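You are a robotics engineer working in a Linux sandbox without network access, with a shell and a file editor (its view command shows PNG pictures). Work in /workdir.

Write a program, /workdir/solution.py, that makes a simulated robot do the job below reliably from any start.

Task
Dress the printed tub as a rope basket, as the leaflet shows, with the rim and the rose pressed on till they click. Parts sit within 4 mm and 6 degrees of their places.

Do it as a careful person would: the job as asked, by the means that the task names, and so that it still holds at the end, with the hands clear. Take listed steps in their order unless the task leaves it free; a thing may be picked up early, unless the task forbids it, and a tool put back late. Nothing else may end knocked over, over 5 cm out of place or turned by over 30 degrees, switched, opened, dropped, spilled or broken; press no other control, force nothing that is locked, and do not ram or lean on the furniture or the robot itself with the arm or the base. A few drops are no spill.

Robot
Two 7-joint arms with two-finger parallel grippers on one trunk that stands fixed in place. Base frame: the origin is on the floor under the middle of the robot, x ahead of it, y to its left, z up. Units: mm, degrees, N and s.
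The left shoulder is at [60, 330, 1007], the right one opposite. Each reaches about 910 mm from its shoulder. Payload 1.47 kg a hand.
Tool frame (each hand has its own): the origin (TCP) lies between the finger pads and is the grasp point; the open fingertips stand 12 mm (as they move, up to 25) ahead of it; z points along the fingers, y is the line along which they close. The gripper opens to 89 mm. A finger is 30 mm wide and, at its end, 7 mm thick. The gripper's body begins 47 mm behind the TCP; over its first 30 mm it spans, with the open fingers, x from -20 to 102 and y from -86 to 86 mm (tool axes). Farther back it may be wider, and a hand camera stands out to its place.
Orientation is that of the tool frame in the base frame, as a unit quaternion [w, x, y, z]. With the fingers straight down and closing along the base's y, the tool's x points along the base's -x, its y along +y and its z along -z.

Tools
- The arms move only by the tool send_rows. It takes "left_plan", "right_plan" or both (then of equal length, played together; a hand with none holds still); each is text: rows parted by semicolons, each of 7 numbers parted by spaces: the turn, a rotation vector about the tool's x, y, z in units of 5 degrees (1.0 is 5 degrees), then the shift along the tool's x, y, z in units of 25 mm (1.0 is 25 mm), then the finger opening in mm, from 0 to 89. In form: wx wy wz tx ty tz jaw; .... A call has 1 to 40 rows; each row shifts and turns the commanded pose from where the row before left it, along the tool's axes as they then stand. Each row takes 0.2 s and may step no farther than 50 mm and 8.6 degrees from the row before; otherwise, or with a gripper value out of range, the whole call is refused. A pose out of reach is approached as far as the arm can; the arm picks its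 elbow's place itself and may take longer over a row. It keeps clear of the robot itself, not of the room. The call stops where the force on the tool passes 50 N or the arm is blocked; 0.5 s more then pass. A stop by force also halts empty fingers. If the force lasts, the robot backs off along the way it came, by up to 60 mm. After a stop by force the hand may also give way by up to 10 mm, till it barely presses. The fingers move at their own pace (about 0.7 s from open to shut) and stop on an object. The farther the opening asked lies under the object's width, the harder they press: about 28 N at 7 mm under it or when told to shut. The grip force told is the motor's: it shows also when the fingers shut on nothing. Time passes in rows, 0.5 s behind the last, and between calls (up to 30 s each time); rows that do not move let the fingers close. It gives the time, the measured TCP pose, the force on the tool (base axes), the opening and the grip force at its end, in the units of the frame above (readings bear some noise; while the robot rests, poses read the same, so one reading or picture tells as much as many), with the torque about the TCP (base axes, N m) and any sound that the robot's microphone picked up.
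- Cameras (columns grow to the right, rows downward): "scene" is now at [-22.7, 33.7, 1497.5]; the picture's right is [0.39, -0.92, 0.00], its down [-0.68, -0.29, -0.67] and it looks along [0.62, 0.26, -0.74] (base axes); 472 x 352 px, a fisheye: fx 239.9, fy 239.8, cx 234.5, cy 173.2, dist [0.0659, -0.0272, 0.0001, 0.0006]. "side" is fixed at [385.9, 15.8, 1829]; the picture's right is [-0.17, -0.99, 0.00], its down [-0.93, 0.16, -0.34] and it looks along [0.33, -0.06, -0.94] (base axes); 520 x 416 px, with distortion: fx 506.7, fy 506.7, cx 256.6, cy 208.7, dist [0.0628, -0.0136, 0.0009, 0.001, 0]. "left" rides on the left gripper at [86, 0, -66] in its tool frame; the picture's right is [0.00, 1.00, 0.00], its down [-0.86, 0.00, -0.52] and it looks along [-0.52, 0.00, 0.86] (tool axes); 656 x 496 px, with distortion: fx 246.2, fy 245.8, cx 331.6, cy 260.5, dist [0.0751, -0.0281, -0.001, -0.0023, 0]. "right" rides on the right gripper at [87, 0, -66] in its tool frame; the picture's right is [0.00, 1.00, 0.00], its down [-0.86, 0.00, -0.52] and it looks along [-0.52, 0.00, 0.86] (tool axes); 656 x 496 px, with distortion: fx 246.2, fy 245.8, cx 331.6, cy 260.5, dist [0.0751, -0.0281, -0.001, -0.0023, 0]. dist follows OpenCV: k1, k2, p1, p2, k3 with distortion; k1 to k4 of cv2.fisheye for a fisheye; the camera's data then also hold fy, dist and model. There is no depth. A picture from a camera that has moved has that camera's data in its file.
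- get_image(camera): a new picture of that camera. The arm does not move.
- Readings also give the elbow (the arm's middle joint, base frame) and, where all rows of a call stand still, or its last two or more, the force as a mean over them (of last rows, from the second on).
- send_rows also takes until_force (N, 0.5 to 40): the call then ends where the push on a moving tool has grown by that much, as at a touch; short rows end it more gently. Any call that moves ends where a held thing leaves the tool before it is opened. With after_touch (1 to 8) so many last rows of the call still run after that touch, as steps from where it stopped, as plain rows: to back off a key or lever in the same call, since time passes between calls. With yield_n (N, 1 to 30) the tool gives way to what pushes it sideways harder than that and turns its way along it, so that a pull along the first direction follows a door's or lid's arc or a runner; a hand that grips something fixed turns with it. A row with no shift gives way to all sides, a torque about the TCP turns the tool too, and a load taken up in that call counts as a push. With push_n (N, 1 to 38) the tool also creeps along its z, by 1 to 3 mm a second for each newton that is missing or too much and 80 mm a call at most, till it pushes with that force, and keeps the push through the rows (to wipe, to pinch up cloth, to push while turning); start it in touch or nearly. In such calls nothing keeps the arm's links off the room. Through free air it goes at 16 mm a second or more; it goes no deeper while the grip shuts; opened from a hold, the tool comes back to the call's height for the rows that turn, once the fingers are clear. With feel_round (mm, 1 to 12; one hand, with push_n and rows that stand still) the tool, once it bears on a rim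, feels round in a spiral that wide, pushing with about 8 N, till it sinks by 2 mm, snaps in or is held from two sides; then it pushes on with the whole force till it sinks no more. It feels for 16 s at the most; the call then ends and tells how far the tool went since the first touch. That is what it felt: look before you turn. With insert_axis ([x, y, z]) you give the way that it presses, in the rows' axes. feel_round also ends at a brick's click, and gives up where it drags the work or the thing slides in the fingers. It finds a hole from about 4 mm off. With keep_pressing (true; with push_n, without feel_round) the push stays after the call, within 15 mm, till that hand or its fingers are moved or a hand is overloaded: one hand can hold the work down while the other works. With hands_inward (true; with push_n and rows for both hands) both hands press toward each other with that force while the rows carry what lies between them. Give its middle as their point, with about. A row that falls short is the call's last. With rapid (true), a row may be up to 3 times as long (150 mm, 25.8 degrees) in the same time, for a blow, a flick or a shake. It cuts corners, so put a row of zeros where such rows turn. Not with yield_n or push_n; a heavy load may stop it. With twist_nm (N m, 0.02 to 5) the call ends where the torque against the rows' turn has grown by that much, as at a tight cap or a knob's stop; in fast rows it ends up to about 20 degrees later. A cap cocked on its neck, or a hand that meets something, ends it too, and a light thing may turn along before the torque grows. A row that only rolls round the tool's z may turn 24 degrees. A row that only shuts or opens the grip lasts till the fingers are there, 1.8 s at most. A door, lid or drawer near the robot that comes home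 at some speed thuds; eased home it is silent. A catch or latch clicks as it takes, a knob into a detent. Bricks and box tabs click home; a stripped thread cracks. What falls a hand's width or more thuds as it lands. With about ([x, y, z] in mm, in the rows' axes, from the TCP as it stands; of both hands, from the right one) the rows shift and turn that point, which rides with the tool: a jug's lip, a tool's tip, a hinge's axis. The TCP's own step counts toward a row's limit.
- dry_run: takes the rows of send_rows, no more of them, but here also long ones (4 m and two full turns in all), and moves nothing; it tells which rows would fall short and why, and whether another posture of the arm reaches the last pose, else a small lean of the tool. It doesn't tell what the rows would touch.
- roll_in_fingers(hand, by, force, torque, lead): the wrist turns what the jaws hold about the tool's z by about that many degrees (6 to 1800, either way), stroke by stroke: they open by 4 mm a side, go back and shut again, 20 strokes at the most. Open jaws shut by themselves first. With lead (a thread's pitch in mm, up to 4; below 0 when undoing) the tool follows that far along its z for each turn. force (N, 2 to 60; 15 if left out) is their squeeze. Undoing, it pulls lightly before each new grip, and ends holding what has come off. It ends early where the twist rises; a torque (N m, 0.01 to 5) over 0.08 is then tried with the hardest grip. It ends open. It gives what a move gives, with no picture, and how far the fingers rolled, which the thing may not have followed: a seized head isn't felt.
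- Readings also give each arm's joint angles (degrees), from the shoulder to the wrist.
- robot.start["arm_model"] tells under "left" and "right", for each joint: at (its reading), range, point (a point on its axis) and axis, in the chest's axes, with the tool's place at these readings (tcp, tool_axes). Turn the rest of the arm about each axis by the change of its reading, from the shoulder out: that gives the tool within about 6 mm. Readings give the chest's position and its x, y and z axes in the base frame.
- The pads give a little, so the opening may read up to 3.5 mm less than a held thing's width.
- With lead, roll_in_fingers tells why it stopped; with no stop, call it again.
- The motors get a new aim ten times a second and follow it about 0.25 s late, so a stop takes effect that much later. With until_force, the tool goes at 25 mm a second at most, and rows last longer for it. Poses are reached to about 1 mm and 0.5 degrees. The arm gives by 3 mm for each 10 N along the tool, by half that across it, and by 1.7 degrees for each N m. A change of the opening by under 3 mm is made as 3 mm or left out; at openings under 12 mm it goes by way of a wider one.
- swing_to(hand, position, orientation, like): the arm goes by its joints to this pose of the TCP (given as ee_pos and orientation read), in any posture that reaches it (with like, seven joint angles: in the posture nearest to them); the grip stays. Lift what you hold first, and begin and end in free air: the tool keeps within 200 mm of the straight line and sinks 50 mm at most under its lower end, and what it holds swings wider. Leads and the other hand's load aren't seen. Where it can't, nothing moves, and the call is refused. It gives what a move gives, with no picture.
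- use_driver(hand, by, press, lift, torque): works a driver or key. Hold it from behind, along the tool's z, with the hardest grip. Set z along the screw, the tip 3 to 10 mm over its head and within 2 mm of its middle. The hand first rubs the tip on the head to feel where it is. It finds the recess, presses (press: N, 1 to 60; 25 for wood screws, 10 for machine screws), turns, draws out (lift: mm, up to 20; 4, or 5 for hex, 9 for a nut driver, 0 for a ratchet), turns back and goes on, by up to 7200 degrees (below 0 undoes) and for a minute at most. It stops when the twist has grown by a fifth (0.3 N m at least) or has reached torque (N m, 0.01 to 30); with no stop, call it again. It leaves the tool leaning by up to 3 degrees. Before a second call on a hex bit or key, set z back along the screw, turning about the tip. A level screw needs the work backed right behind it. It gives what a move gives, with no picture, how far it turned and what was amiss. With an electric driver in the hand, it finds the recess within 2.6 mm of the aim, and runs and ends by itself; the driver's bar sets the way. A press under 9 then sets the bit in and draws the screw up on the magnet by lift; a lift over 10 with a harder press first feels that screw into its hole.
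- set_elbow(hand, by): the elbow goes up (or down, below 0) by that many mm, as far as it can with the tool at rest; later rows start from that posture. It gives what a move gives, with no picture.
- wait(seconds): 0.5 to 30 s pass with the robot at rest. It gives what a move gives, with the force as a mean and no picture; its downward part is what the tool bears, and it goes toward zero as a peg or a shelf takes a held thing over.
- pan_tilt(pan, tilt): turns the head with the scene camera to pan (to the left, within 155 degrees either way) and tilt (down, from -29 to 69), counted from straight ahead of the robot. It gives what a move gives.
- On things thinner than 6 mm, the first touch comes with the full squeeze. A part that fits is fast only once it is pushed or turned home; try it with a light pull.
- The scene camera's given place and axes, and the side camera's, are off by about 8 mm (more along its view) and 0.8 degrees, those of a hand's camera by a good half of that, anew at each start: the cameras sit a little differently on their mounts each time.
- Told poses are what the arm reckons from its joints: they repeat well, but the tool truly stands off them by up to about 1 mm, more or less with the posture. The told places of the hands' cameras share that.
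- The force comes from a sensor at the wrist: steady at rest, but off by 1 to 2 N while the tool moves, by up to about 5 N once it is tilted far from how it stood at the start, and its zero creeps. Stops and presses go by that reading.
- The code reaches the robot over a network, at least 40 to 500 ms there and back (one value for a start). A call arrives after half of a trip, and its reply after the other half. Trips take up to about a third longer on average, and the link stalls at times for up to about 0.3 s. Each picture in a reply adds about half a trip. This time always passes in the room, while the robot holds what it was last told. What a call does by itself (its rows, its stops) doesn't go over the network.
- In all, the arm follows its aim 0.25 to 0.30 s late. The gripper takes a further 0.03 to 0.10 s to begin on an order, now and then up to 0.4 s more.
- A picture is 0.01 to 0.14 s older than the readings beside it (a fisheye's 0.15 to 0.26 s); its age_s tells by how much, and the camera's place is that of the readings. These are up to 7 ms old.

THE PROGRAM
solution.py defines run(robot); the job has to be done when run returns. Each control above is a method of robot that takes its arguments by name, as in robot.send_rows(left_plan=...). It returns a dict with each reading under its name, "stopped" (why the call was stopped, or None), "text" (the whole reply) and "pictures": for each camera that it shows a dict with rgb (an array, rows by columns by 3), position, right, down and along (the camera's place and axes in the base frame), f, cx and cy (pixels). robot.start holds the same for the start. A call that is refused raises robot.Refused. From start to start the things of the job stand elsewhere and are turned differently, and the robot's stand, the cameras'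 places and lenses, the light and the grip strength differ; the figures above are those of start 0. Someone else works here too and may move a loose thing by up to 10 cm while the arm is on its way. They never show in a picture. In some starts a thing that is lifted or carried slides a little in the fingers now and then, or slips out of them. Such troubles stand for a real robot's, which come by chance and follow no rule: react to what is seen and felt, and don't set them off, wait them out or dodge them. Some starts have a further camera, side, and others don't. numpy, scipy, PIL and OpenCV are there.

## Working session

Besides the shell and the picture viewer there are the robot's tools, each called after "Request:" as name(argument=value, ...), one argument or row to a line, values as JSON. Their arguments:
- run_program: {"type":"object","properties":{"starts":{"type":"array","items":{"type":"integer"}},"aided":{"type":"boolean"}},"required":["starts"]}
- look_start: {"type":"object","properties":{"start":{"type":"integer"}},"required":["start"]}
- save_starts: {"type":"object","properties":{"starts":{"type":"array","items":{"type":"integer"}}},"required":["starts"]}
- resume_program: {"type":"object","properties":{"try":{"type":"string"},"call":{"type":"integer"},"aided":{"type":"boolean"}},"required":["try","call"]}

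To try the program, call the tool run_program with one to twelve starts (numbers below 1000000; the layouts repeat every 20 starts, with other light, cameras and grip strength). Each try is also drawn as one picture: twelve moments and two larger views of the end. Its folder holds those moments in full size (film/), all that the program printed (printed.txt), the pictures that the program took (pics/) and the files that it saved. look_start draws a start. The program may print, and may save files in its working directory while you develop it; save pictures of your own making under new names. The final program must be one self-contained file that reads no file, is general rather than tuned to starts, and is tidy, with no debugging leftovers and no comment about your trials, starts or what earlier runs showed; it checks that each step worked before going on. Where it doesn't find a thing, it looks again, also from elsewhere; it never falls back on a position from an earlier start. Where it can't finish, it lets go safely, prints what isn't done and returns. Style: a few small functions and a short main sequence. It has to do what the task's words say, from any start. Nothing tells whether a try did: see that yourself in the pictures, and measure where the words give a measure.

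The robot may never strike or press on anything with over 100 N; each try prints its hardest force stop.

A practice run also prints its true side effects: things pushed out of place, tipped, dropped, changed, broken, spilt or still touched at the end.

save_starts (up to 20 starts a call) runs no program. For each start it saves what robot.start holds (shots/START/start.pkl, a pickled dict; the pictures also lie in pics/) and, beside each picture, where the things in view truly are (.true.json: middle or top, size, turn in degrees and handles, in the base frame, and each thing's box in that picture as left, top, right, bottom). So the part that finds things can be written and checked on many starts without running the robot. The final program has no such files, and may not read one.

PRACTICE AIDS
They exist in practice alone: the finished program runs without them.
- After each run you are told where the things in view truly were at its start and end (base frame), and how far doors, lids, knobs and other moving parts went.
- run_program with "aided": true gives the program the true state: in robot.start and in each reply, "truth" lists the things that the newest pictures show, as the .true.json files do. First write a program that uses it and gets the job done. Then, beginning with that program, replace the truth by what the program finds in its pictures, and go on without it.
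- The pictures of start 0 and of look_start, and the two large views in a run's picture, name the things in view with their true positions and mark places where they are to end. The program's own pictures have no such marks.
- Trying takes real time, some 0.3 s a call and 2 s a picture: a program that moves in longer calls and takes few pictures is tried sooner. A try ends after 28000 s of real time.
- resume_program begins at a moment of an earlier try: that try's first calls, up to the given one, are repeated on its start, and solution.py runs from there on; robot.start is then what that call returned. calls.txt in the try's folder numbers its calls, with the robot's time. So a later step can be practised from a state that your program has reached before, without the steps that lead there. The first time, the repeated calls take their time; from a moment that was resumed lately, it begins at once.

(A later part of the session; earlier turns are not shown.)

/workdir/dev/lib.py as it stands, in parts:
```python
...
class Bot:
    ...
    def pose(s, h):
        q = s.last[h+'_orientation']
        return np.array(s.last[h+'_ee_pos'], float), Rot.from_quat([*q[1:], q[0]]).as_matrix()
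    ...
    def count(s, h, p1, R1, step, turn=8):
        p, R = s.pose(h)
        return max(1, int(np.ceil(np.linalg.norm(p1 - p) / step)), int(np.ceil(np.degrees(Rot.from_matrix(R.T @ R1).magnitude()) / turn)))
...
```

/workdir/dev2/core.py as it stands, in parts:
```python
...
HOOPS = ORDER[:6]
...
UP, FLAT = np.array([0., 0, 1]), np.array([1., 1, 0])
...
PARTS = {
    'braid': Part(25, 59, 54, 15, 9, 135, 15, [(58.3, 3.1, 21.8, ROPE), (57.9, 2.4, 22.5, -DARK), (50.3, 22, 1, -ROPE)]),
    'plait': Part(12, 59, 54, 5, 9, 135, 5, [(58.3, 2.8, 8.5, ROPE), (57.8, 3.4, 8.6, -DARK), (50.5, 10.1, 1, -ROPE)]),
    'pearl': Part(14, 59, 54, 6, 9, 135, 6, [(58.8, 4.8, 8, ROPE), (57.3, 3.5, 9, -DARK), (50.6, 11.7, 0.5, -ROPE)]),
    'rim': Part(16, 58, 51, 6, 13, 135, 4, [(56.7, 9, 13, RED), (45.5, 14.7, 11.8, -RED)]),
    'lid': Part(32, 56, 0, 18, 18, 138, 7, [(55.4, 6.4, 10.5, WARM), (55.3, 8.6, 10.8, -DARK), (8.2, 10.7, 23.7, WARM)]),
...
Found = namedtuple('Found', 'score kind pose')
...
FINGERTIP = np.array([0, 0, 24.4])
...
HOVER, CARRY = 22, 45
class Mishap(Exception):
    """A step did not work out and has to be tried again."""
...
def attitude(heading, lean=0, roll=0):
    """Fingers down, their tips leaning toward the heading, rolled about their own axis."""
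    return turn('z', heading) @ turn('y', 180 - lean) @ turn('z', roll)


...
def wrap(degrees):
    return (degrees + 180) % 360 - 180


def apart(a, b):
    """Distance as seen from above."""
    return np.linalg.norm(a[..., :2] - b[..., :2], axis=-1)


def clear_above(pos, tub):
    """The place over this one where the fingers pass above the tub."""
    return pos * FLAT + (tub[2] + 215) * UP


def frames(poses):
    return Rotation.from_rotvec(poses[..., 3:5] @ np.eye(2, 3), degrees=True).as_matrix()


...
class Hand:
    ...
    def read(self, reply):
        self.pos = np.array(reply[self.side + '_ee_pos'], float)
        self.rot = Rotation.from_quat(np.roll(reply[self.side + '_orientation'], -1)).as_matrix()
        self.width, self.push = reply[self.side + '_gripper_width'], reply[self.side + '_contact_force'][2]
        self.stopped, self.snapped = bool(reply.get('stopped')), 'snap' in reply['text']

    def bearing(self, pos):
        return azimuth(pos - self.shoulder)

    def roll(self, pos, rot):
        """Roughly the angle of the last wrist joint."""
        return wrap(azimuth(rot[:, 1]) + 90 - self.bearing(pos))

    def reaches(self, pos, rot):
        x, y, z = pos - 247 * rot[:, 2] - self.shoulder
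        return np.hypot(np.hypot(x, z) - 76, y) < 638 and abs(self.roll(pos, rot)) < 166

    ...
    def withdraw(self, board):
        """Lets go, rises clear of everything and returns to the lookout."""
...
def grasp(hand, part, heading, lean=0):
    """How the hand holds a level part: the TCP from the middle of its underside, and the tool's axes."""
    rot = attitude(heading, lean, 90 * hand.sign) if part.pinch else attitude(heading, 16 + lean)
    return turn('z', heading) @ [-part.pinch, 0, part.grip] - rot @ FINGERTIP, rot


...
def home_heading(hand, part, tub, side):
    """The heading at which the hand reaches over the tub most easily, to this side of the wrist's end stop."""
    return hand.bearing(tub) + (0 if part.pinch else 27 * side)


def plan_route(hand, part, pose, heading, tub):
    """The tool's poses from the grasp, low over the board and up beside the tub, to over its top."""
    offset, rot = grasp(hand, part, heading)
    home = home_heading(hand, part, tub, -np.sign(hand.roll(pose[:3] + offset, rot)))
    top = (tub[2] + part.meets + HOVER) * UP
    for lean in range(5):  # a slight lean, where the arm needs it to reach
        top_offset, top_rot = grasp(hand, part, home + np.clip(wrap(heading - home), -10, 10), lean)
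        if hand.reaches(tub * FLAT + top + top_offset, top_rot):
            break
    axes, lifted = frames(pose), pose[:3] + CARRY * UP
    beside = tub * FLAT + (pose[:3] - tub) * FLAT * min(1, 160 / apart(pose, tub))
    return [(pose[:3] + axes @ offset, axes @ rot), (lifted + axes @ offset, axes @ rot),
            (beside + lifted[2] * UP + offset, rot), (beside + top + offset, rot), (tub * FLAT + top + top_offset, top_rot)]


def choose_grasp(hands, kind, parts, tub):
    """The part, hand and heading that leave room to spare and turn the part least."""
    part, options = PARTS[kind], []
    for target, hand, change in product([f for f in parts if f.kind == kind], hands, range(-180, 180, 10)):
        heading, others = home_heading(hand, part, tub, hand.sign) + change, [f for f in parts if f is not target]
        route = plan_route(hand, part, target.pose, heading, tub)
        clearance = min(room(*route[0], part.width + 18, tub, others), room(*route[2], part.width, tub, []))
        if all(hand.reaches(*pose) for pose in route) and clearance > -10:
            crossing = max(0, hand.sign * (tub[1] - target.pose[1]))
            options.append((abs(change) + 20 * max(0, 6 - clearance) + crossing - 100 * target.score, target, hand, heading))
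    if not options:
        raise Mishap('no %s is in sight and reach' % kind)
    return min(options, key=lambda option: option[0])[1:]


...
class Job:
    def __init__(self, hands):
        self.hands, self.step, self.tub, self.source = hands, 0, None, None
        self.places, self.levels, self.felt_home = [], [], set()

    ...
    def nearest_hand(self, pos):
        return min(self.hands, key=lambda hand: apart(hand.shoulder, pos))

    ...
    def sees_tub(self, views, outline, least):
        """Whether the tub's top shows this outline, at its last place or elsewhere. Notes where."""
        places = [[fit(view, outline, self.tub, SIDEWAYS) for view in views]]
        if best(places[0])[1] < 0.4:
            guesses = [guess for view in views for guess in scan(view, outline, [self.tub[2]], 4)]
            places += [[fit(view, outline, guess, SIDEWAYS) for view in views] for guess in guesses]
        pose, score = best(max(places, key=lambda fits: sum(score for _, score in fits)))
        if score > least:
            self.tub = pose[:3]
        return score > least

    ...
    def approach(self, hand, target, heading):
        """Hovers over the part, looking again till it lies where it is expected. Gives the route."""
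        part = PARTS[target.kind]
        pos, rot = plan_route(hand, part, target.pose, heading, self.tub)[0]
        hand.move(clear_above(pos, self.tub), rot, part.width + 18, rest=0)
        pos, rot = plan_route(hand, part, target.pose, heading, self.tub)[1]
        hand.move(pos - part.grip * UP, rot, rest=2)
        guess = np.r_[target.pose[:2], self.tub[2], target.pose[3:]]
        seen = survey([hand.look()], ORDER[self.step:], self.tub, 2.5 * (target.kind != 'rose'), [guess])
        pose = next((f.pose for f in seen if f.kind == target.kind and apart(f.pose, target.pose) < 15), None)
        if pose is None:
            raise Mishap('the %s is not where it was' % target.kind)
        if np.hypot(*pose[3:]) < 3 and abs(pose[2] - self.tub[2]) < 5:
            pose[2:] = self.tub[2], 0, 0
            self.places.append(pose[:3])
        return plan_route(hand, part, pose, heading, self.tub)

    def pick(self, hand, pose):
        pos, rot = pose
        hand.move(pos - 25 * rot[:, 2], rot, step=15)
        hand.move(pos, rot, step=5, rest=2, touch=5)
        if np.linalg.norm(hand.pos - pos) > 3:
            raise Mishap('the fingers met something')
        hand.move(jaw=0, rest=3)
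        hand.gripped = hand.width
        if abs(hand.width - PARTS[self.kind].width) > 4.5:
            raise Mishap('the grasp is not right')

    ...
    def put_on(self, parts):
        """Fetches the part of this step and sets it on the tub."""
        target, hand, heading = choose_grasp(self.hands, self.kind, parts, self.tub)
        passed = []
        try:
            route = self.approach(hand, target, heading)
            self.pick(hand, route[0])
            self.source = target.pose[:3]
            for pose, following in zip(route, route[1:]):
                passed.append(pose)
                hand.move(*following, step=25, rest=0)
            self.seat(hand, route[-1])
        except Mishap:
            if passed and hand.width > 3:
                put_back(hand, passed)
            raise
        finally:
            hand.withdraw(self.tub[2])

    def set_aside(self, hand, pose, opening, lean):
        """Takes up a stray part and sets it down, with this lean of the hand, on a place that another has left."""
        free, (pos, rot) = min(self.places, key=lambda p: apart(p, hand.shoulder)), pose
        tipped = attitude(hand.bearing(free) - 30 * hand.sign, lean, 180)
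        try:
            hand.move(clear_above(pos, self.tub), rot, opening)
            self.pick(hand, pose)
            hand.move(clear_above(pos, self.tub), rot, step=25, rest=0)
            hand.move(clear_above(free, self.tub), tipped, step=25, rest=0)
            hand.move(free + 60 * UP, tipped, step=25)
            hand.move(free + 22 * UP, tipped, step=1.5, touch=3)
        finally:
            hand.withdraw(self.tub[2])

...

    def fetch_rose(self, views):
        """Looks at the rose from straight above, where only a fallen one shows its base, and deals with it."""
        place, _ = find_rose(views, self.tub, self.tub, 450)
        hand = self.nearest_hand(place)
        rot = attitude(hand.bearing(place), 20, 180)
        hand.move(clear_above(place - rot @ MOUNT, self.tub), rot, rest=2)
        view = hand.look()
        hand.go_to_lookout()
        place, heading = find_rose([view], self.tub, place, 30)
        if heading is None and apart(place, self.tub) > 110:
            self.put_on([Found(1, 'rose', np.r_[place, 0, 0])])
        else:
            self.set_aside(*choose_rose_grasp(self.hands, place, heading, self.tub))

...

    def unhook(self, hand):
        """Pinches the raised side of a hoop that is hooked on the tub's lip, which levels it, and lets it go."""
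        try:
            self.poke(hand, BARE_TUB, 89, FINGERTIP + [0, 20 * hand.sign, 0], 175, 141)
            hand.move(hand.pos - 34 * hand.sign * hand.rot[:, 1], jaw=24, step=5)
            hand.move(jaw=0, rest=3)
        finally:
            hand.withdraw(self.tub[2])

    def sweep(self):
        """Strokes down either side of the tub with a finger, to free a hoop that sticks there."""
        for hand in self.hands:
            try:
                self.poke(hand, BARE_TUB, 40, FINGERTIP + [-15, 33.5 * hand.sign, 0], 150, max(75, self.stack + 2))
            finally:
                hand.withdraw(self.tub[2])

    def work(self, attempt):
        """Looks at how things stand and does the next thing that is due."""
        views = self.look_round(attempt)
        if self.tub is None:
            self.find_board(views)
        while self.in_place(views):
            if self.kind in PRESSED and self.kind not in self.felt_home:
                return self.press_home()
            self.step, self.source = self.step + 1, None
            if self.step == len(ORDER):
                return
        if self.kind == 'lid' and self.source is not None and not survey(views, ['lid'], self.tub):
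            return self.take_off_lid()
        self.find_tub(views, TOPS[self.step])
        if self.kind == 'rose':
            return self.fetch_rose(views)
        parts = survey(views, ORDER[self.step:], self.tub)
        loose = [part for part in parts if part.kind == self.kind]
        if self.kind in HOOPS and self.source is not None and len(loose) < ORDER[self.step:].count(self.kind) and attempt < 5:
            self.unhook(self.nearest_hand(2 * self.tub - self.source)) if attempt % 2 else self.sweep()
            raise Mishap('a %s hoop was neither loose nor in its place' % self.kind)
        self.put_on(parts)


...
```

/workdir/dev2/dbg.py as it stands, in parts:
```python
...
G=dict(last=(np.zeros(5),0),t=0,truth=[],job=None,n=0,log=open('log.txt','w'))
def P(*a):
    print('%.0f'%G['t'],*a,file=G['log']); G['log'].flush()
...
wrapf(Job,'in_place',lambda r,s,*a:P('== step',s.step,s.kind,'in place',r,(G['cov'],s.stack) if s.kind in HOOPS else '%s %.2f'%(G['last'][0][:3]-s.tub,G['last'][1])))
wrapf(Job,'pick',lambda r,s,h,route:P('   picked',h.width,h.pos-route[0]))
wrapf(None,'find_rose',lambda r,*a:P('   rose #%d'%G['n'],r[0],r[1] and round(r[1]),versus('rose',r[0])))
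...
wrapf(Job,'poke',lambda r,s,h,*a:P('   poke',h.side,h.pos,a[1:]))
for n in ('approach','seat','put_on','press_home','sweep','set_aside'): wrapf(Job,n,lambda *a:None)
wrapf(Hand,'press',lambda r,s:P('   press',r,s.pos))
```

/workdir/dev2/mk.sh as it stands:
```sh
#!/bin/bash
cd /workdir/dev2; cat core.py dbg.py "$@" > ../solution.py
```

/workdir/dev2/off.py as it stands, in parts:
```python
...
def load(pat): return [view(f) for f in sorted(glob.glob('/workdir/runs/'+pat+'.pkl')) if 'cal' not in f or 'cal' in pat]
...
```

```bash
cd /workdir; head -40 runs/050_start68/log.txt | cut -c1-170; echo ----; grep -n -B6 -A6 "met something" runs/050_start65/log.txt | cut -c1-200 | head -30; head -30 runs/050_start63/calls.txt | cut -c1-200
```

```text
7    mount left [-3.9  1.7  3.4] [0.2 0.  0.3]
14    mount right [-1.7 -0.4  7.2] [ 0.1 -0.  -0. ]
14    board [  0.    0.  744.7]
14    tub #6 [709.8  -1.6 744.7] 0.64 err [-2.2 -1.6 -4.3] tilt 0
14 == step 0 braid in place False ([17, 16], 33)
14    tub #6 [709.7  -1.6 744.7] 0.64 err [-2.3 -1.6 -4.3] tilt 0
14    survey #6 rim [749. 340.] 1.67 | plait [ 604. -339.] 0.65 | rose [591. -15.] 0.63 | plait [599. 340.] 0.60 | pearl [ 755. -340.] 0.57 | braid [ 755.5 -188.6  748.4 
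14    grasp [ 755.5 -188.6] right 27
35    survey #7 rose [573.   6.] 0.58 | braid [ 752.2 -190.7  749.4   -0.1    0.4] 0.54 err [ 0.2 -0.7  0.4] tilt 0 | lid [ 602. -190.] 0.46 | plait [ 602. -340.] 0.29
46    picked 8.9 [-0.4  0.5  0.3]
54    tub #8 [715.    4.3 744.7] 0.45 err [ 3.   4.3 -4.3] tilt 0
58      right [667.4 -20.7 919.1] F 0.9 w 8.9 ['stopped in row 9 (right hand): the force on the tool changed by as much as '] 
60    tub #9 [713.8   4.3 744.7] 0.51 err [ 1.8  4.3 -4.3] tilt 0
64      right [665.8 -19.3 919.3] F 0.5 w 8.9 ['stopped in row 9 (right hand): the force on the tool changed by as much as '] 
66    tub #10 [714.5   4.5 744.7] 0.51 err [ 2.5  4.5 -4.3] tilt 0
70      right [667.8 -19.5 919.1] F 0.5 w 8.9 ['stopped in row 9 (right hand): the force on the tool changed by as much as '] 
72    tub #11 [714.1   4.7 744.7] 0.53 err [ 2.1  4.7 -4.3] tilt 0
76      right [663.9 -19.4 919.1] F 0.6 w 8.9 ['stopped in row 10 (right hand): the force on the tool changed by as much as'] 
78    tub #12 [712.9   5.1 744.7] 0.55 err [ 0.9  5.1 -4.3] tilt 0
82      right [664.6 -17.3 919.1] F 0.7 w 8.9 ['stopped in row 9 (right hand): the force on the tool changed by as much as '] 
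84    tub #13 [713.7   4.9 744.7] 0.53 err [ 1.7  4.9 -4.3] tilt 0
89      right [665.7 -21.  909.2] F 0.4 w 8.9 ['stopped in row 17 (right hand): the force on the tool changed by as much as'] 
96    tub #15 [709.7   9.1 749.1] 0.63 err [-3.3  6.1  0.1] tilt 0
96 == step 0 braid in place True ([36, 35], 33)
96    tub #15 [709.7   9.1 749.1] 0.63 err [-3.3  6.1  0.1] tilt 0
96 == step 1 braid in place False ([36, 35], 58)
96    tub #15 [709.7   9.1 749.1] 0.63 err [-3.3  6.1  0.1] tilt 0
96    survey #15 rim [747. 340.] 1.66 | plait [ 604. -339.] 0.65 | rose [591. -19.] 0.63 | plait [600. 340.] 0.60 | pearl [ 753. -340.] 0.57 | braid [598.8 190.8 750.5   
96    grasp [598.8 190.8] left -26
110    survey #16 braid [600.9 189.2 748.5  -0.9  -0.1] 0.50 err [-1.1 -0.8 -0.5] tilt 0 | rose [681.  79.] 0.35 | braid [599.2 337.  730.2  -3.8   5.6] 0.32 err [ -2.8 1
118    picked 8.9 [-0.4  0.1 -0.3]
126    tub #17 [711.7   2.  749.1] 0.45 err [-1.3 -1.   0.1] tilt 0
132      left [663.4  25.6 908.7] F 0.4 w 8.9 ['stopped in row 19 (left hand): the force on the tool changed by as much as '] 
139    tub #19 [708.    5.9 748.9] 0.63 err [-4.   3.9 -0.1] tilt 0
139 == step 1 braid in place True ([61, 59], 58)
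139    tub #19 [708.    5.9 748.9] 0.63 err [-4.   3.9 -0.1] tilt 0
139 == step 2 plait in place False ([61, 59], 70)
139    tub #19 [708.    5.9 748.9] 0.63 err [-4.   3.9 -0.1] tilt 0
139    survey #19 rim [748. 339.] 1.66 | plait [ 603.8 -339.   750.5    1.3    0.8] 0.65 | rose [591. -19.] 0.63 | plait [599.7 339.2 751.    0.    2. ] 0.60 | pearl [ 75
139    grasp [ 603.8 -339. ] right 27
----
28-122 == step 2 plait in place False ([59, 63], 70)
29-122    tub #14 [712.5  -0.3 749.4] 0.52 err [1.5 0.7 0.4] tilt 0
30-122    survey #14 rim [752. 340.] 1.67 | rose [587. -26.] 0.60 | plait [ 603.1 -341.3  751.8    2.4    0.6] 0.57 | plait [602.9 339.2 751.1  -1.4   0.8] 0.55 | pearl [ 752. -340.] 0.50 | braid [603
31-122    grasp [ 603.1 -341.3] right 27
32-135    survey #15 plait [ 601.5 -339.4  748.6    0.3    0.4] 0.50 err [-0.5  0.6 -0.4] tilt 0 | lid [ 601. -188.] 0.36 | rose [681. -75.] 0.32
33-144      right [ 554.2 -362.5  783.4] F -0.2 w 26.5 ['stopped in row 7 (right hand): the force on the tool changed by as much as '] 
34:144    pick MISHAP the fingers met something
35:150    put_on MISHAP the fingers met something
36-154    tub #17 [712.8  -0.5 749.4] 0.55 err [1.8 0.5 0.4] tilt 0
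37-154 == step 2 plait in place False ([58, 63], 70)
38-154    tub #17 [712.8  -0.5 749.4] 0.55 err [1.8 0.5 0.4] tilt 0
39-154    survey #17 rim [752. 340.] 1.68 | rose [589. -25.] 0.60 | pearl [ 753. -341.] 0.57 | plait [ 621.4 -318.7  750.9    1.4    0.6] 0.46 | plait [602.7 339.3 750.6   0.6   1. ] 0.42 | lid [ 604.
40-154    grasp [ 621.4 -318.7] right 27
41-167    survey #18 plait [ 619.5 -316.8  748.3    0.4    0.4] 0.51 err [-0.5  1.2 -0.7] tilt 0 | rose [677. -96.] 0.32 | plait [ 751.4 -338.1  747.8   -0.9    0.4] 0.25 err [131.4 -20.1  -1.2] tilt 
1 3.9 s swing_to
2 5.3 s send_rows
3 5.5 s get_image
4 7.5 s send_rows
5 7.7 s get_image
6 12.4 s swing_to
7 13.8 s send_rows
8 14.1 s get_image
9 16.1 s send_rows
10 16.3 s get_image
11 17.6 s get_image
12 18.0 s get_image
13 36.5 s send_rows
14 38.5 s send_rows
15 38.7 s get_image
16 43.8 s send_rows
17 46.2 s send_rows
18 48.0 s send_rows
19 49.2 s send_rows
20 50.4 s send_rows
21 52.4 s send_rows
22 54.6 s send_rows
23 56.0 s send_rows
24 56.3 s get_image
25 57.9 s send_rows
26 62.7 s send_rows
27 63.9 s send_rows
28 65.5 s send_rows
29 66.9 s send_rows
30 70.5 s send_rows
```

```bash
cd /workdir/runs; for r in 03[123]* 049* 050*; do b=$(grep -m1 ' board' $r/log.txt | sed 's/.*\[ *0\. *0\. *//; s/\]//'); s=$(grep survey $r/log.txt | sed -n 2p | grep -o 'braid \[[^]]*\] [0-9.]* err \[[^]]*\]' | head -1 | sed 's/.*err//'); n=$(awk '/step 1/{exit} /stopped in row/{c++} END{print c}' $r/log.txt); echo "${r#*_start} $b $s $n"; done | awk '{printf "%s | ", $0; if (NR%3==0) print ""}'
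```

```text
10 747.9  [-0.  -1.8 -0.7] 2 | 11 750.7  [1.6 0.2 0.6] 1 | 12 748.5  [ 0.2 -0.1  0.4]  | 
13 747.8  [ 0.5 -0.8  0. ] 1 | 14 749.6  [-1.   0.9 -2.2] 1 | 15 749.  [ 0.  -0.4 -0.2] 1 | 
16 746.5  [-0.1 -0.6  0.5] 1 | 17 748.9  [-0.1 -0.3 -0.1]  | 18 749.5  [-1.   1.1 -0.4] 1 | 
19 746.7  [-0.3 -0.7 -0.5] 1 | 14 749.9  [-1.1  0.6 -2.1]  | 15 748.8  [-0.1 -0.4 -0.1] 1 | 
16 746.9  [ 0.2 -0.9  0.2] 1 | 22 748.5  [ 1.  -2.1  0.4] 1 | 24 747.8  [-0.5 -0.1 -0.8] 2 | 
25 749.7  [-0.4 -0.1 -1.3] 1 | 28 748.3  [ 0.2 -1.5 -0.4] 2 | 29 747.4  [-0.4 -0.2 -0.2] 1 | 
33 750.3  [-0.6  2.2  0.4] 1 | 39 747.7  [-0.1 -1.5  0.2] 1 | 33 749.1  [-0.3 -0.2 -0.9] 1 | 
40 747.8  [-0.4 -0.4  0.2] 1 | 41 746.8  [-0.9 -1.3 -0.3] 1 | 43 749.4  [ 0.1  0.3 -0.2] 1 | 
44 750.7  [-0.4 -0.1 -0.5] 1 | 45 747.3  [ 0.5 -0.   0.4] 1 | 46 750.1  [ 0.6 -0.9  0. ] 1 | 
47 748.8  [-0.5 -0.7  0. ] 1 | 48 748.6  [0.3 0.  0.4] 1 | 49 748.2  [-0.6  0.4 -0.3] 1 | 
50 750.3  [-0.1  1.3 -0.4] 1 | 51 748.9  [-0.4 -0.3 -0.5] 1 | 52 749.9  [-0.5 -1.1 -0.9] 1 | 
53 750.  [-1.1  3.   1.4] 1 | 54 747.6  [-0.2  0.   0.6] 1 | 55 751.  [-0.7 -0.7 -1.1]  | 
56 750.1  [-0.2  0.1 -0.6]  | 57 748.8  [-0.1 -0.1 -0. ] 1 | 58 748.1  [ 0.6 -0.3 -1. ] 2 | 
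59 749.9  [0.5 1.3 0.4] 1 | 60 749.3  [-1.1 -0.4 -1.1] 1 | 61 749.5  [-0.1 -0.6  0.2] 1 | 
62 748.8  [0.1 0.1 0.3] 1 | 63 749.5  [-0.3 -0.1 -0.7] 1 | 64 748.6  [-0.3 -1.3 -0.2] 1 | 
65 749.8  [-1.   0.5 -0.9] 1 | 66 747.1  [-0.2 -0.3  0.4] 1 | 67 749.8  [ 0.1 -1.  -0.6] 1 | 
68 744.7  [ 0.2 -0.7  0.4] 6 | 69 747.3  [-0.4 -0.7  0.1] 1 | 
```

```bash
cd /workdir/dev2; cat off.py | head -40; cat > t37.py <<'E'
from core import *
import pickle
class R: start=pickle.load(open('/workdir/shots/0/start.pkl','rb'))
hands=[Hand(R,'left'),Hand(R,'right')]
for kind,p in [('plait',(602,340)),('braid',(752,190)),('rim',(752,340)),('lid',(602,-190))]:
    print(kind,p)
    for dx in (-60,-30,0,30,60):
        s=''
        for dy in range(-100,101,10):
            try: t,h,hd=choose_grasp(hands,kind,[Found(1,kind,np.r_[p,749,0,0.])],np.array([712.+dx,dy,749])); s+=h.side[0]
            except Mishap: s+='.'
        print('  ',dx,s)
E
python3 t37.py
```

```text
import sys,glob,pickle,time
sys.path.insert(0,'/workdir/dev2')
from core import *
import core
np.set_printoptions(precision=1, suppress=True, linewidth=190)
NM={'braid hoop':'braid','plait hoop':'plait','pearl hoop':'pearl','satin rim':'rim','coiled tub lid':'lid','rose knob':'rose','printed tub':'tub'}
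HT=dict(braid=25,plait=12,pearl=14,rim=16,lid=32,rose=27,tub=135)
ld=lambda f:pickle.load(open(f,'rb'))
OLD=['014_start3']+['015_start%d'%s for s in (0,1,4,5,6,7)]
CAL=ld('/tmp/cals.pkl')
def view(f):
    d=ld(f); p,R=d['pose']; e,A=d['mount'] if 'mount' in d else CAL[f.split('/')[-2],d['side'][0]][:2]
    v=View(d['pic'],p+R@e,A@R.T); v.name=f.split('/')[-2]+'/'+f.split('/')[-1][:-4]; v.p,v.R,v.width,v.d=p,R,d['width'],d
    v.things=[(NM[t['name']],np.array([*t['centre'][:2],(t['foot_top_z'][0]+t['foot_top_z'][1]-HT[NM[t['name']]])/2]),t['tilt']) for t in d['truth'] or [] if t['name'] in NM]
    return v
def load(pat): return [view(f) for f in sorted(glob.glob('/workdir/runs/'+pat+'.pkl')) if 'cal' not in f or 'cal' in pat]
def draw(v,edges,pose,im=None,s=2,col=(255,0,255)):
    if im is None: im=cv2.resize((255*(v.picture['rgb']/255.)**.7).astype(np.uint8),None,fx=s,fy=s,interpolation=cv2.INTER_CUBIC)
    pose=np.r_[pose,0,0][:5]; A=frames(pose); out=spokes(72)@A.T
    for r,n,f,h in edges:
        z=np.where(out@(v.eye-pose[:3])>r,n,f); P=(pose[:3]+r*out+z[:,None]*A[:,2])[np.isfinite(z)]
        for u,w in zip(*v.pixels(P)): cv2.circle(im,(int(((u+.5)*s-.5)*16),int(((w+.5)*s-.5)*16)),16,col,-1,cv2.LINE_AA,4)
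    return im
from scipy.optimize import minimize
N=np.nan
def tubof(v): 
    t=[t for t in v.things if t[0]=='tub']; return t[0][1] if t else None
def topof(v):
    tub=tubof(v)
    if tub is None: return None
    on=[t for t in v.things if apart(t[1],tub)<6 and t[0]!='tub' and t[2]<3 and t[1][2]-tub[2]<{'rim':126,'lid':135,'rose':159}.get(t[0],110)]
    return max(on,key=lambda t:t[1][2])[0] if on else 'none'
def refit(pairs,edges,gap=1.0):
    out=[]
    for e in edges:
        x0=np.array(e[:3],float); ok=np.isfinite(x0)
        def f(x):
            y=x0.copy(); y[ok]=x
            return -np.mean([match(v,[(*y,e[3])],np.r_[p,0,0][None],gap)[0,0] for v,p in pairs])+2e-4*((x-x0[ok])**2).sum()
        r=minimize(f,x0[ok],method='Nelder-Mead',options=dict(xatol=.05,fatol=1e-4,initial_simplex=x0[ok]+np.vstack([np.zeros(ok.sum()),1.5*np.eye(ok.sum())])))
plait (602, 340)
   -60 lllllllllllllllllllll
   -30 .llllllllllllllllllll
   0 ......lllllllllllllll
   30 ...........llllllllll
   60 .................llll
braid (752, 190)
   -60 lllllllllllllllllllll
   -30 ..lllllllllllllllllll
   0 ......lllllllllllllll
   30 ...........llllllllll
   60 ..................lll
rim (752, 340)
   -60 lllllllllllllllllllll
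   -30 ..lllllllllllllllllll
   0 ......lllllllllllllll
   30 ...........llllllllll
   60 ..................lll
lid (602, -190)
   -60 rrrrrrrrrrrrrrrrrrrrr
   -30 rrrrrrrrrrrrrrrrrrrrr
   0 rrrrrrrrrrrrrrrrrrlll
   30 rrrrrrrrrrrrrrlllllll
   60 rrrrrrrr.........llll
```

```bash
cd /workdir; python3 -c "
import json,glob
f=sorted(glob.glob('shots/0/pics/*side*.true.json'))[0]
d=json.load(open(f))
d=d if isinstance(d,list) else d.get('things',d)
for t in d:
    if any(k in t['name'] for k in('tub','rim','plait')): print(t)
" | cut -c1-400; cat dev2/e4.py; cat dev2/show.py | head -30
```

```text
{'name': 'printed tub', 'centre': [712.0, 0.0, 816.0], 'size': [119.0, 119.0, 135.0], 'yaw': -90.0, 'tilt': 0, 'foot_top_z': [749.0, 884.0], 'box': [206, 190, 261, 259]}
{'name': 'plait hoop', 'centre': [602.0, 340.0, 755.0], 'size': [117.0, 117.0, 12.0], 'yaw': -90.0, 'tilt': 0, 'foot_top_z': [749.0, 761.0], 'box': [50, 280, 109, 333]}
{'name': 'plait hoop', 'centre': [602.0, -340.0, 755.0], 'size': [117.0, 117.0, 12.0], 'yaw': -90.0, 'tilt': 0, 'foot_top_z': [749.0, 761.0], 'box': [369, 229, 424, 281]}
{'name': 'coiled tub lid', 'centre': [602.0, -190.0, 765.0], 'size': [112.0, 112.0, 32.0], 'yaw': -90.0, 'tilt': 0, 'foot_top_z': [749.0, 781.0], 'box': [302, 241, 355, 292]}
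{'name': 'satin rim', 'centre': [752.0, 340.0, 757.0], 'size': [115.0, 115.0, 16.0], 'yaw': -90.0, 'tilt': 0, 'foot_top_z': [749.0, 765.0], 'box': [48, 214, 104, 266]}
DROPS={7:[20,8,38,65]}
UPTO=8
import sys
from off import *
# usage: show.py out cols scale pat [pat..]  crops around tub if TUB env
import os
out,cols,sc=sys.argv[1],int(sys.argv[2]),float(sys.argv[3])
ims=[]
for pat in sys.argv[4:]:
  for v in load(pat):
    im=(255*(v.picture['rgb']/255.)**.75).astype(np.uint8)
    k=os.environ.get('AT')
    if k:
        t=[t for t in v.things if t[0]==k]
        c=(t[0][1] if t else v.d['tub'])+(70*UP if k=='tub' else 0)
        u,w=v.pixels(c); h=int(os.environ.get('H',80))
        im=cv2.getRectSubPix(im,(2*h,2*h),(float(u),float(w)))
    im=cv2.resize(im,None,fx=sc,fy=sc,interpolation=cv2.INTER_CUBIC)
    cv2.putText(im,v.name[4:],(4,14),0,.45,(255,255,0),1,cv2.LINE_AA); ims.append(im)
while len(ims)%cols: ims.append(ims[0]*0)
cv2.imwrite('/workdir/v/'+out,np.vstack([np.hstack(ims[i:i+cols]) for i in range(0,len(ims),cols)])[...,::-1])
```

```bash
cd /workdir/dev2; ls ../runs/050_start63/*.pkl | sed -n 20,32p | xargs -n1 basename | tr '\n' ' '; cat x1.py | head -40; cat e6.py | head -40
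```

```text
020_r_pearl.pkl 021_l_pearl.pkl 022_r_pearl.pkl 023_l_plait.pkl 024_l_plait.pkl 025_l_plait.pkl 026_l_plait.pkl 027_l_plait.pkl 028_l_plait.pkl 029_l_plait.pkl 030_r_plait.pkl 031_l_plait.pkl 032_r_plait.pkl 
def load_state(robot):
    import glob
    st=STATES[min(STATES,key=lambda k:abs(STATES[k]['t']-robot.start['time']))]
    hands=[Hand(robot,'left'),Hand(robot,'right')]
    for h in hands:
        h.mount=tuple(np.array(a) for a in st[h.side]); h.jaw=0 if h.width<40 else 89
    job=Job(hands); job.tub=np.array(st['tub']); job.step=st['step']; job.places=[np.array([602,y,job.tub[2]]) for y in (340,-340,190,-190)]; job.felt_home={'rim','lid'} if job.step>7 else {'rim'} if job.step>6 else set()
    return hands,job
def tr(k):
    t=[t for t in G['truth'] if t[0]==k]; return (t[0][1],t[0][2]) if t else None

def run(robot):
    hands,job=load_state(robot); tries,lookout=[],0
    prelude(robot,hands,job)
    while job.step < min(len(ORDER),UPTO) and tries.count(job.step) < 12:
        tries.append(job.step)
        try:
            job.work(lookout); lookout = 0
        except (Mishap, robot.Refused) as mishap:
            P('Trying again:', mishap); lookout += 1
    print('step',job.step)
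UPTO=9
def prelude(*a): pass

# practice: at the steps in DROPS let go of the part that many mm before it is over the tub
_put=Job.put_on
def put_on(job,parts):
    if not DROPS.get(job.step): return _put(job,parts)
    d=DROPS[job.step].pop(0)
    target,hand,heading=choose_grasp(job.hands,job.kind,parts,job.tub)
    route=job.approach(hand,target,heading); job.pick(hand,route[0]); job.source=target.pose[:3]
    try:
        for p in route[1:4]: hand.move(*p,step=25,rest=0)
        a,b=route[3][0],route[4][0]; u=(b-a)/np.linalg.norm(b-a)
        hand.move(b-d*u,route[4][1],step=25,rest=0)
        hand.move(jaw=hand.width+8,rest=3)
    except Mishap as m: P('slipped by itself')
    hand.withdraw(job.tub[2]); P('DROPPED',job.kind,d); 
    now(job)
    raise Mishap('practice drop')
Job.put_on=put_on

def now(job,*a):
    for h in job.hands: h.look()
    P('   now #%d'%G['n'],*sorted({'%s %s %s'%t for t in G['truth'] if t[0] in (job.kind,'tub') and (t[2] or t[0]=='tub' or np.linalg.norm(t[1][:2]-[712,0])<400 and (t[1][2]<752 or t[1][2]>735+job.stack-HT[job.kind]))}))
for n in ('unhook','sweep','take_off_lid'): wrapf(Job,n,lambda r,s,*a:now(s))
```

```bash
cd /workdir/dev2; AT=tub H=110 python3 show.py a.png 3 2 '050_start63/030_*' '050_start63/031_*' '050_start64/008_*'; ls -la /workdir/start0/pics | head
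```

```text
total 1408
drwxr-xr-x 2 agent agent   4096 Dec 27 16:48 .
drwxr-xr-x 3 agent agent   4096 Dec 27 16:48 ..
-rw-r--r-- 1 agent agent    274 Jan  1  1970 000_left.json
-rw-r--r-- 1 agent agent 464427 Jan  1  1970 000_left.png
-rw-r--r-- 1 agent agent    275 Jan  1  1970 000_right.json
-rw-r--r-- 1 agent agent 372773 Jan  1  1970 000_right.png
-rw-r--r-- 1 agent agent    270 Jan  1  1970 000_scene.json
-rw-r--r-- 1 agent agent 268373 Jan  1  1970 000_scene.png
-rw-r--r-- 1 agent agent    272 Jan  1  1970 000_side.json
```

View /workdir/v/a.png

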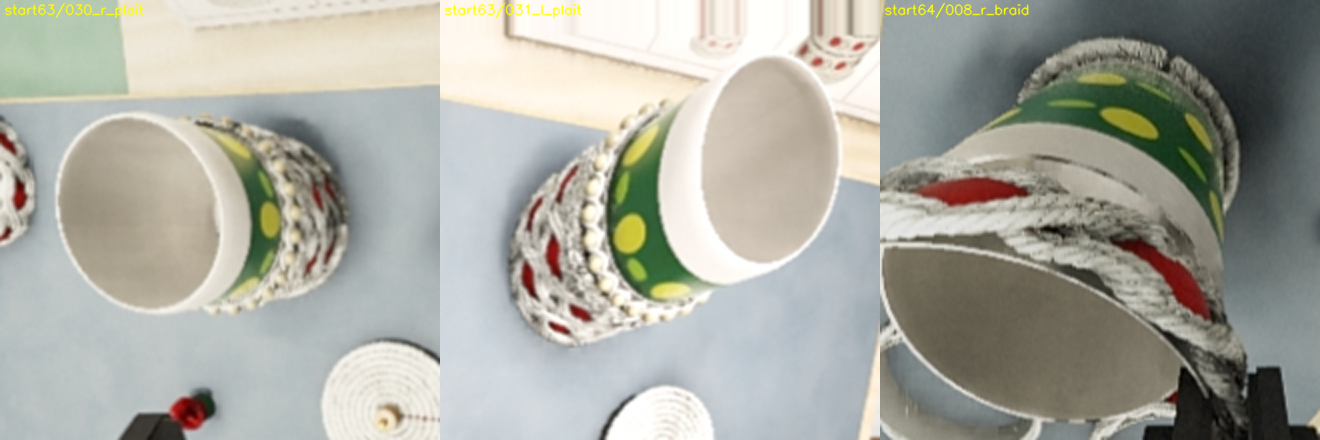

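```bash
cd /workdir/dev2; python3 - <<'E'
s=open('core.py').read()
def rep(a,b):
    global s
    assert s.count(a)==1,a
    s=s.replace(a,b)
old=s[s.index('def plan_route'):s.index('def choose_grasp')]
new='''def plan_route(hand, part, pose, heading, tub):
    """The tool's poses from the grasp, low over the board and up beside the tub, to over its top.

    The part crosses to the tub higher and tipped up, to clear it even if it hangs down in the fingers."""
    def holding(place, *angles):
        offset, rot = grasp(hand, part, *angles)
        return place + offset, rot

    offset, rot = grasp(hand, part, heading)
    home = home_heading(hand, part, tub, -np.sign(hand.roll(pose[:3] + offset, rot)))
    home += np.clip(wrap(heading - home), -10, 10)
    axes, lifted, top = frames(pose), pose[:3] + CARRY * UP, tub + (part.meets + HOVER) * UP
    out = (pose[:3] - tub) * FLAT * min(1, 160 / apart(pose, tub))
    lean = next((lean for lean in range(4) if hand.reaches(*holding(top, home, lean))), 4)
    return [(pose[:3] + axes @ offset, axes @ rot), (lifted + axes @ offset, axes @ rot),
            holding(tub * FLAT + out + lifted[2] * UP, heading), holding(top + out + 15 * UP, heading, 10),
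            holding(top + 15 * UP, home, 10), holding(top, home, lean)]


'''
rep(old,new)
rep('''        if np.hypot(*pose[3:]) < 3 and abs(pose[2] - self.tub[2]) < 5:
            pose[2:] = self.tub[2], 0, 0
''','''        if np.hypot(*pose[3:]) < 3 and abs(pose[2] - self.tub[2]) < 7:
            self.tub[2] = np.median(self.levels or pose[2])
            pose[2:] = self.tub[2], 0, 0
''')
rep('''    def pick(self, hand, pose):
        pos, rot = pose
''','''    def pick(self, hand, pose, width):
        pos, rot = pose
''')
rep("if abs(hand.width - PARTS[self.kind].width) > 4.5:","if abs(hand.width - width) > 4.5:")
rep("self.pick(hand, route[0])","self.pick(hand, route[0], PARTS[self.kind].width)")
rep("self.pick(hand, pose)\n","self.pick(hand, pose, PARTS[self.kind].width)\n")
rep('''                hand.move(*following, step=25, rest=0)
''','''                hand.move(*following, step=25, rest=0)
                if self.kind in HOOPS and hand.width > hand.gripped + 0.25:
                    raise Mishap('the hoop has sagged in the fingers')
''')
rep('''    def fetch_rose(self, views):''','''    def bring_back(self):
        """Takes the tub by its wall and slides it to where it first stood, in reach of both hands."""
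        hand = self.nearest_hand(self.tub)
        rot = attitude(hand.bearing(self.tub), 25, 180)
        offset = 48 * hand.sign * rot[:, 1] + 129 * UP - rot @ FINGERTIP
        try:
            hand.move(clear_above(self.tub + offset, self.tub), rot, 40)
            self.pick(hand, (self.tub + offset, rot), 13 if self.kind == 'lid' else 5)
            hand.move(hand.pos + (self.home - self.tub) * FLAT, step=6)
        finally:
            hand.withdraw(self.tub[2])

    def fetch_rose(self, views):''')
rep('''        self.hands, self.step, self.tub, self.source = hands, 0, None, None
''','''        self.hands, self.step = hands, 0
        self.tub = self.home = self.source = None
''')
rep('''        if score > least:
            self.tub = pose[:3]
''','''        if score > least:
            self.tub, self.home = pose[:3], pose[:3] if self.home is None else self.home
''')
rep('''            self.unhook(self.nearest_hand(2 * self.tub - self.source)) if attempt % 2 else self.sweep()
            raise Mishap('a %s hoop was neither loose nor in its place' % self.kind)
''','''            (self.unhook if attempt % 2 else self.sweep)()
            raise Mishap('a %s hoop was neither loose nor in its place' % self.kind)
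        if attempt % 2 and apart(self.tub, self.home) > 20:
            return self.bring_back()
''')
rep('''    def unhook(self, hand):
        """Pinches the raised side of a hoop that is hooked on the tub's lip, which levels it, and lets it go."""
''','''    def unhook(self):
        """Pinches the raised side of a hoop that is hooked on the tub's lip, which levels it, and lets it go."""
        hand = self.nearest_hand(2 * self.tub - self.source)
''')
open('core.py','w').write(s)
d=open('dbg.py').read()
d=d.replace("lambda r,s,h,route:P('   picked',h.width,h.pos-route[0])","lambda r,s,h,route,w:P('   picked',h.width,h.pos-route[0])")
d=d.replace("'sweep','set_aside')","'sweep','set_aside','bring_back')")
d+='''
_move=Hand.move
def move(s,*a,**k):
    try: _move(s,*a,**k)
    finally:
        if s.jaw==0 and s.gripped and s.width>3: G.setdefault('w',[]).append(round(s.width-s.gripped,1))
        elif s.jaw and G.get('w'): P('   widths',*G.pop('w')[1:])
Hand.move=move
'''
open('dbg.py','w').write(d)
for f in('e4.py','e6.py'):
    t=open(f).read().replace("job.pick(hand,route[0])","job.pick(hand,route[0],PARTS[job.kind].width)"); open(f,'w').write(t)
E
python3 t37.py | head -8; grep -n "get_image" ../runs/050_start63/calls.txt | sed -n 29,33p; grep -m2 mount ../runs/050_start63/log.txt; head -c 600 states.py
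```

```text
plait (602, 340)
   -60 lllllllllllllllllllll
   -30 .llllllllllllllllllll
   0 ......lllllllllllllll
   30 ...........llllllllll
   60 .................llll
braid (752, 190)
   -60 lllllllllllllllllllll
130:130 296.0 s get_image
131:131 296.4 s get_image
134:134 308.8 s get_image
135:135 309.2 s get_image
138:138 321.0 s get_image
8    mount left [ 3.8 -0.9 -6. ] [ 0.1 -0.3  0.1]
16    mount right [-3.6  1.9  2.8] [-0.2  0.1  0.4]

STATES={('033_start40', 1): {'t': 78.5, 'tub': [713.350353135246, 4.994968503604991, 748.9435628565769], 'step': 1, 'left': [[86.27616638773901, -0.15281460768411226, -67.23221045825198], [[0.005574112638810287, 0.999984251603315, 0.0006525439813087218], [-0.8572166527723246, 0.005114376349229596, -0.5150206533376795], [-0.5150158799436347, 0.002311411565573702, 0.8572316610942797]]], 'right': [[84.06335893077936, -3.2493883687642566, -58.18724730428352], [[-0.002013851447790276, 0.9999520748265103, 0.009580837776714358], [-0.8568889926614982, 0.0032142045977399127, -0.5155809763212437], [-0.
```

```bash
cd /workdir/dev2; cat > mkstate.py <<'E'
import sys,glob,pickle,numpy as np
run,n,step=sys.argv[1],int(sys.argv[2]),int(sys.argv[3])
st={'t':0,'step':step}
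for f in sorted(glob.glob('/workdir/runs/%s/*.pkl'%run))[:n]:
    d=pickle.load(open(f,'rb'))
    if d['mount']: st[d['side']]=[a.tolist() for a in d['mount']]
    if d['tub'] is not None: st['tub']=d['tub'].tolist()
print('\nSTATES={0:%r}'%st)
E
python3 mkstate.py 050_start63 32 4 > st.py; cat > e7.py <<'E'

UPTO=9
def prelude(robot,hands,job):
    job.home=np.array([712.,0,749]); job.levels=[job.tub[2]]
E
./mk.sh st.py x1.py e7.py; sed -n 126,131p ../runs/050_start63/calls.txt
```

```text
126 288.5 s send_rows
127 292.1 s send_rows
128 293.9 s send_rows
129 295.7 s send_rows
130 296.0 s get_image
131 296.4 s get_image
```

Request:
resume_program(
  try="050_start63",
  call=129,
  aided=true,
)

```text
start 63: the program ran to its end; ended at 617 s after 155 calls; force stops 0; side effects: none; picture: runs/051_start63/film.png
truly, at the start (base frame, mm): printed tub middle [712.0, 0.0, 816.0], turned -90.0 degrees; braid hoop middle [602.0, 190.0, 761.0], turned -90.0 degrees; braid hoop middle [752.0, -190.0, 761.0], turned -90.0 degrees; plait hoop middle [602.0, 340.0, 755.0], turned -90.0 degrees; pearl hoop middle [752.0, -340.0, 756.0], turned -90.0 degrees; plait hoop middle [602.0, -340.0, 755.0], turned -90.0 degrees; braid hoop middle [752.0, 190.0, 761.0], turned -90.0 degrees; coiled tub lid middle [602.0, -190.0, 765.0], turned -90.0 degrees; satin rim middle [752.0, 340.0, 757.0], turned -90.0 degrees; rose knob middle [587.0, -20.0, 762.0], turned -90.0 degrees
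truly, at the end (base frame, mm): printed tub middle [710.0, 0.0, 816.0], turned -95.0 degrees; braid hoop middle [709.0, -1.0, 794.0], turned -97.0 degrees; braid hoop middle [709.0, 0.0, 769.0], turned -91.0 degrees; plait hoop middle [709.0, 0.0, 839.0], turned -94.0 degrees; pearl hoop middle [709.0, 0.0, 826.0], turned -94.0 degrees; plait hoop middle [709.0, 0.0, 813.0], turned -94.0 degrees; braid hoop middle [711.0, 0.0, 857.0], turned -79.0 degrees; coiled tub lid middle [709.0, 0.0, 896.0], turned -90.0 degrees; satin rim middle [710.0, 0.0, 879.0], turned -92.0 degrees; rose knob middle [709.0, 0.0, 919.0], turned -90.0 degrees; grey work board middle [677.0, 0.0, 744.0], turned -90.0 degrees; leaflet middle [979.0, -238.0, 873.0], turned -89.0 degrees
step 9
```

```bash
cd /workdir; cut -c1-150 runs/051_start63/log.txt | grep -v survey | head -60
```

```text
296    tub #2 [746.4 -97.  748.6] 0.56 err [ 0.4  0.  -0.4] tilt 0
296 == step 4 plait in place False ([84, 86], 96)
296    tub #2 [746.4 -97.  748.6] 0.56 err [ 0.4  0.  -0.4] tilt 0
296    choose_grasp MISHAP no plait is in sight and reach
296    put_on MISHAP no plait is in sight and reach
296 Trying again: no plait is in sight and reach
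305    tub #4 [746.6 -97.2 748.6] 0.60 err [ 0.6 -0.2 -0.4] tilt 0
305 == step 4 plait in place False ([84, 86], 96)
305    tub #4 [746.6 -97.2 748.6] 0.60 err [ 0.6 -0.2 -0.4] tilt 0
320    picked 5.7 [0.1 0.4 0.7]
327    widths
331    tub #6 [710.3   0.7 748.6] 0.56 err [ 1.3  0.7 -0.4] tilt 0
331 == step 4 plait in place False ([84, 85], 96)
331    tub #6 [710.3   0.7 748.6] 0.56 err [ 1.3  0.7 -0.4] tilt 0
331    grasp [603.5 336.9] left -27
345    approach MISHAP the plait is not where it was
354    put_on MISHAP the plait is not where it was
354 Trying again: the plait is not where it was
358    tub #9 [710.    0.2 748.6] 0.56 err [ 1.   0.2 -0.4] tilt 0
358 == step 4 plait in place False ([84, 85], 96)
358    tub #9 [709.9   0.2 748.6] 0.56 err [ 0.9  0.2 -0.4] tilt 0
358    grasp [637.6 295.1] left -27
379    picked 8.8 [-0.7  0.4 -0.1]
390    tub #11 [707.8  -0.2 748.6] 0.49 err [-1.2 -0.2 -0.4] tilt 0
395      left [660.4  23.5 908.7] F 0.8 w 8.8 ['stopped in row 12 (left hand): the force on the tool changed by as much as '] 
398    widths 0.0 0.0 0.0 0.0 0.0 0.0 0.0 0.0
403    tub #13 [709.5   0.6 748.8] 0.54 err [ 0.5  1.6 -0.2] tilt 0
403 == step 4 plait in place True ([95, 97], 96)
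403    tub #13 [709.5   0.6 748.8] 0.54 err [ 0.5  1.6 -0.2] tilt 0
403 == step 5 braid in place False ([95, 97], 121)
403    tub #13 [709.5   0.6 748.8] 0.54 err [ 0.5  1.6 -0.2] tilt 0
403    grasp [773.6 179.6] left -27
422    picked 8.8 [0.2 0.3 0. ]
431    tub #15 [708.1  -0.7 748.8] 0.39 err [-0.9  0.3 -0.2] tilt 0
437      left [660.   23.2 908.5] F 0.8 w 8.8 ['stopped in row 19 (left hand): the force on the tool changed by as much as '] 
440    widths 0.0 0.0 0.0 0.0 0.0 0.0 0.0 0.0 0.0
445    tub #17 [709.8   0.6 748.6] 0.54 err [-0.2  1.6 -0.4] tilt 0
445 == step 5 braid in place True ([112, 112], 121)
445 == step 6 rim in place False [39.3 82.6  0. ] 0.10
445    tub #17 [709.8   0.7 748.6] 0.54 err [-0.2  1.7 -0.4] tilt 0
445    grasp [751.8 339.5] left -27
463    picked 13.2 [-0.  -0.4  0.1]
474    tub #19 [708.3  -1.8 748.6] 0.43 err [-1.7 -0.8 -0.4] tilt 0
479      left [663.8  20.9 908.6] F 0.1 w 13.2 ['stopped in row 14 (left hand): the force on the tool changed by as much as '] 
482    widths 0.0 0.0 0.0 0.0 0.0 0.0 0.0 0.0 0.0
487 == step 6 rim in place True [0. 0. 0.] 0.56
491    tub #22 [709.2  -0.9 748.6] 0.69 err [-0.8  0.1 -0.4] tilt 0
495      left [720.3  -3.7 903.5] F 1.3 w 88.8 ['stopped in row 8 (left hand): the force on the tool changed by as much as w'] 
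495    poke left [720.3  -3.7 903.5] (89, [-15, 0, 12], 147, 133)
505      left [720.6  -3.8 902. ] F 22.5 w 89.2 ['heard: snap'] 
507    press True [720.3  -3.5 902.8]
512 == step 6 rim in place True [0. 0. 0.] 0.56
512 == step 7 lid in place False [0. 0. 0.] 0.56
512    tub #24 [711.1   1.6 748.6] 0.56 err [ 1.1  2.6 -0.4] tilt 0
512    grasp [ 605.2 -189.6] right 0
530    picked 17.6 [-0.2  0.1 -0.1]
540    tub #26 [709.1  -0.6 748.6] 0.66 err [-0.9  0.4 -0.4] tilt 0
545      right [703.2   0.  921.1] F 0.3 w 17.6 ['stopped in row 15 (right hand): the force on the tool changed by as much as'] 
548    widths 0.0 0.0 0.0 0.0 0.0 0.0 0.0 0.0 0.0
556 == step 7 lid in place True [0. 0. 0.] 0.53
```

```bash
cd /workdir/dev2; cp core.py core_v6.py; ./mk.sh
```

```text
(no output)
```

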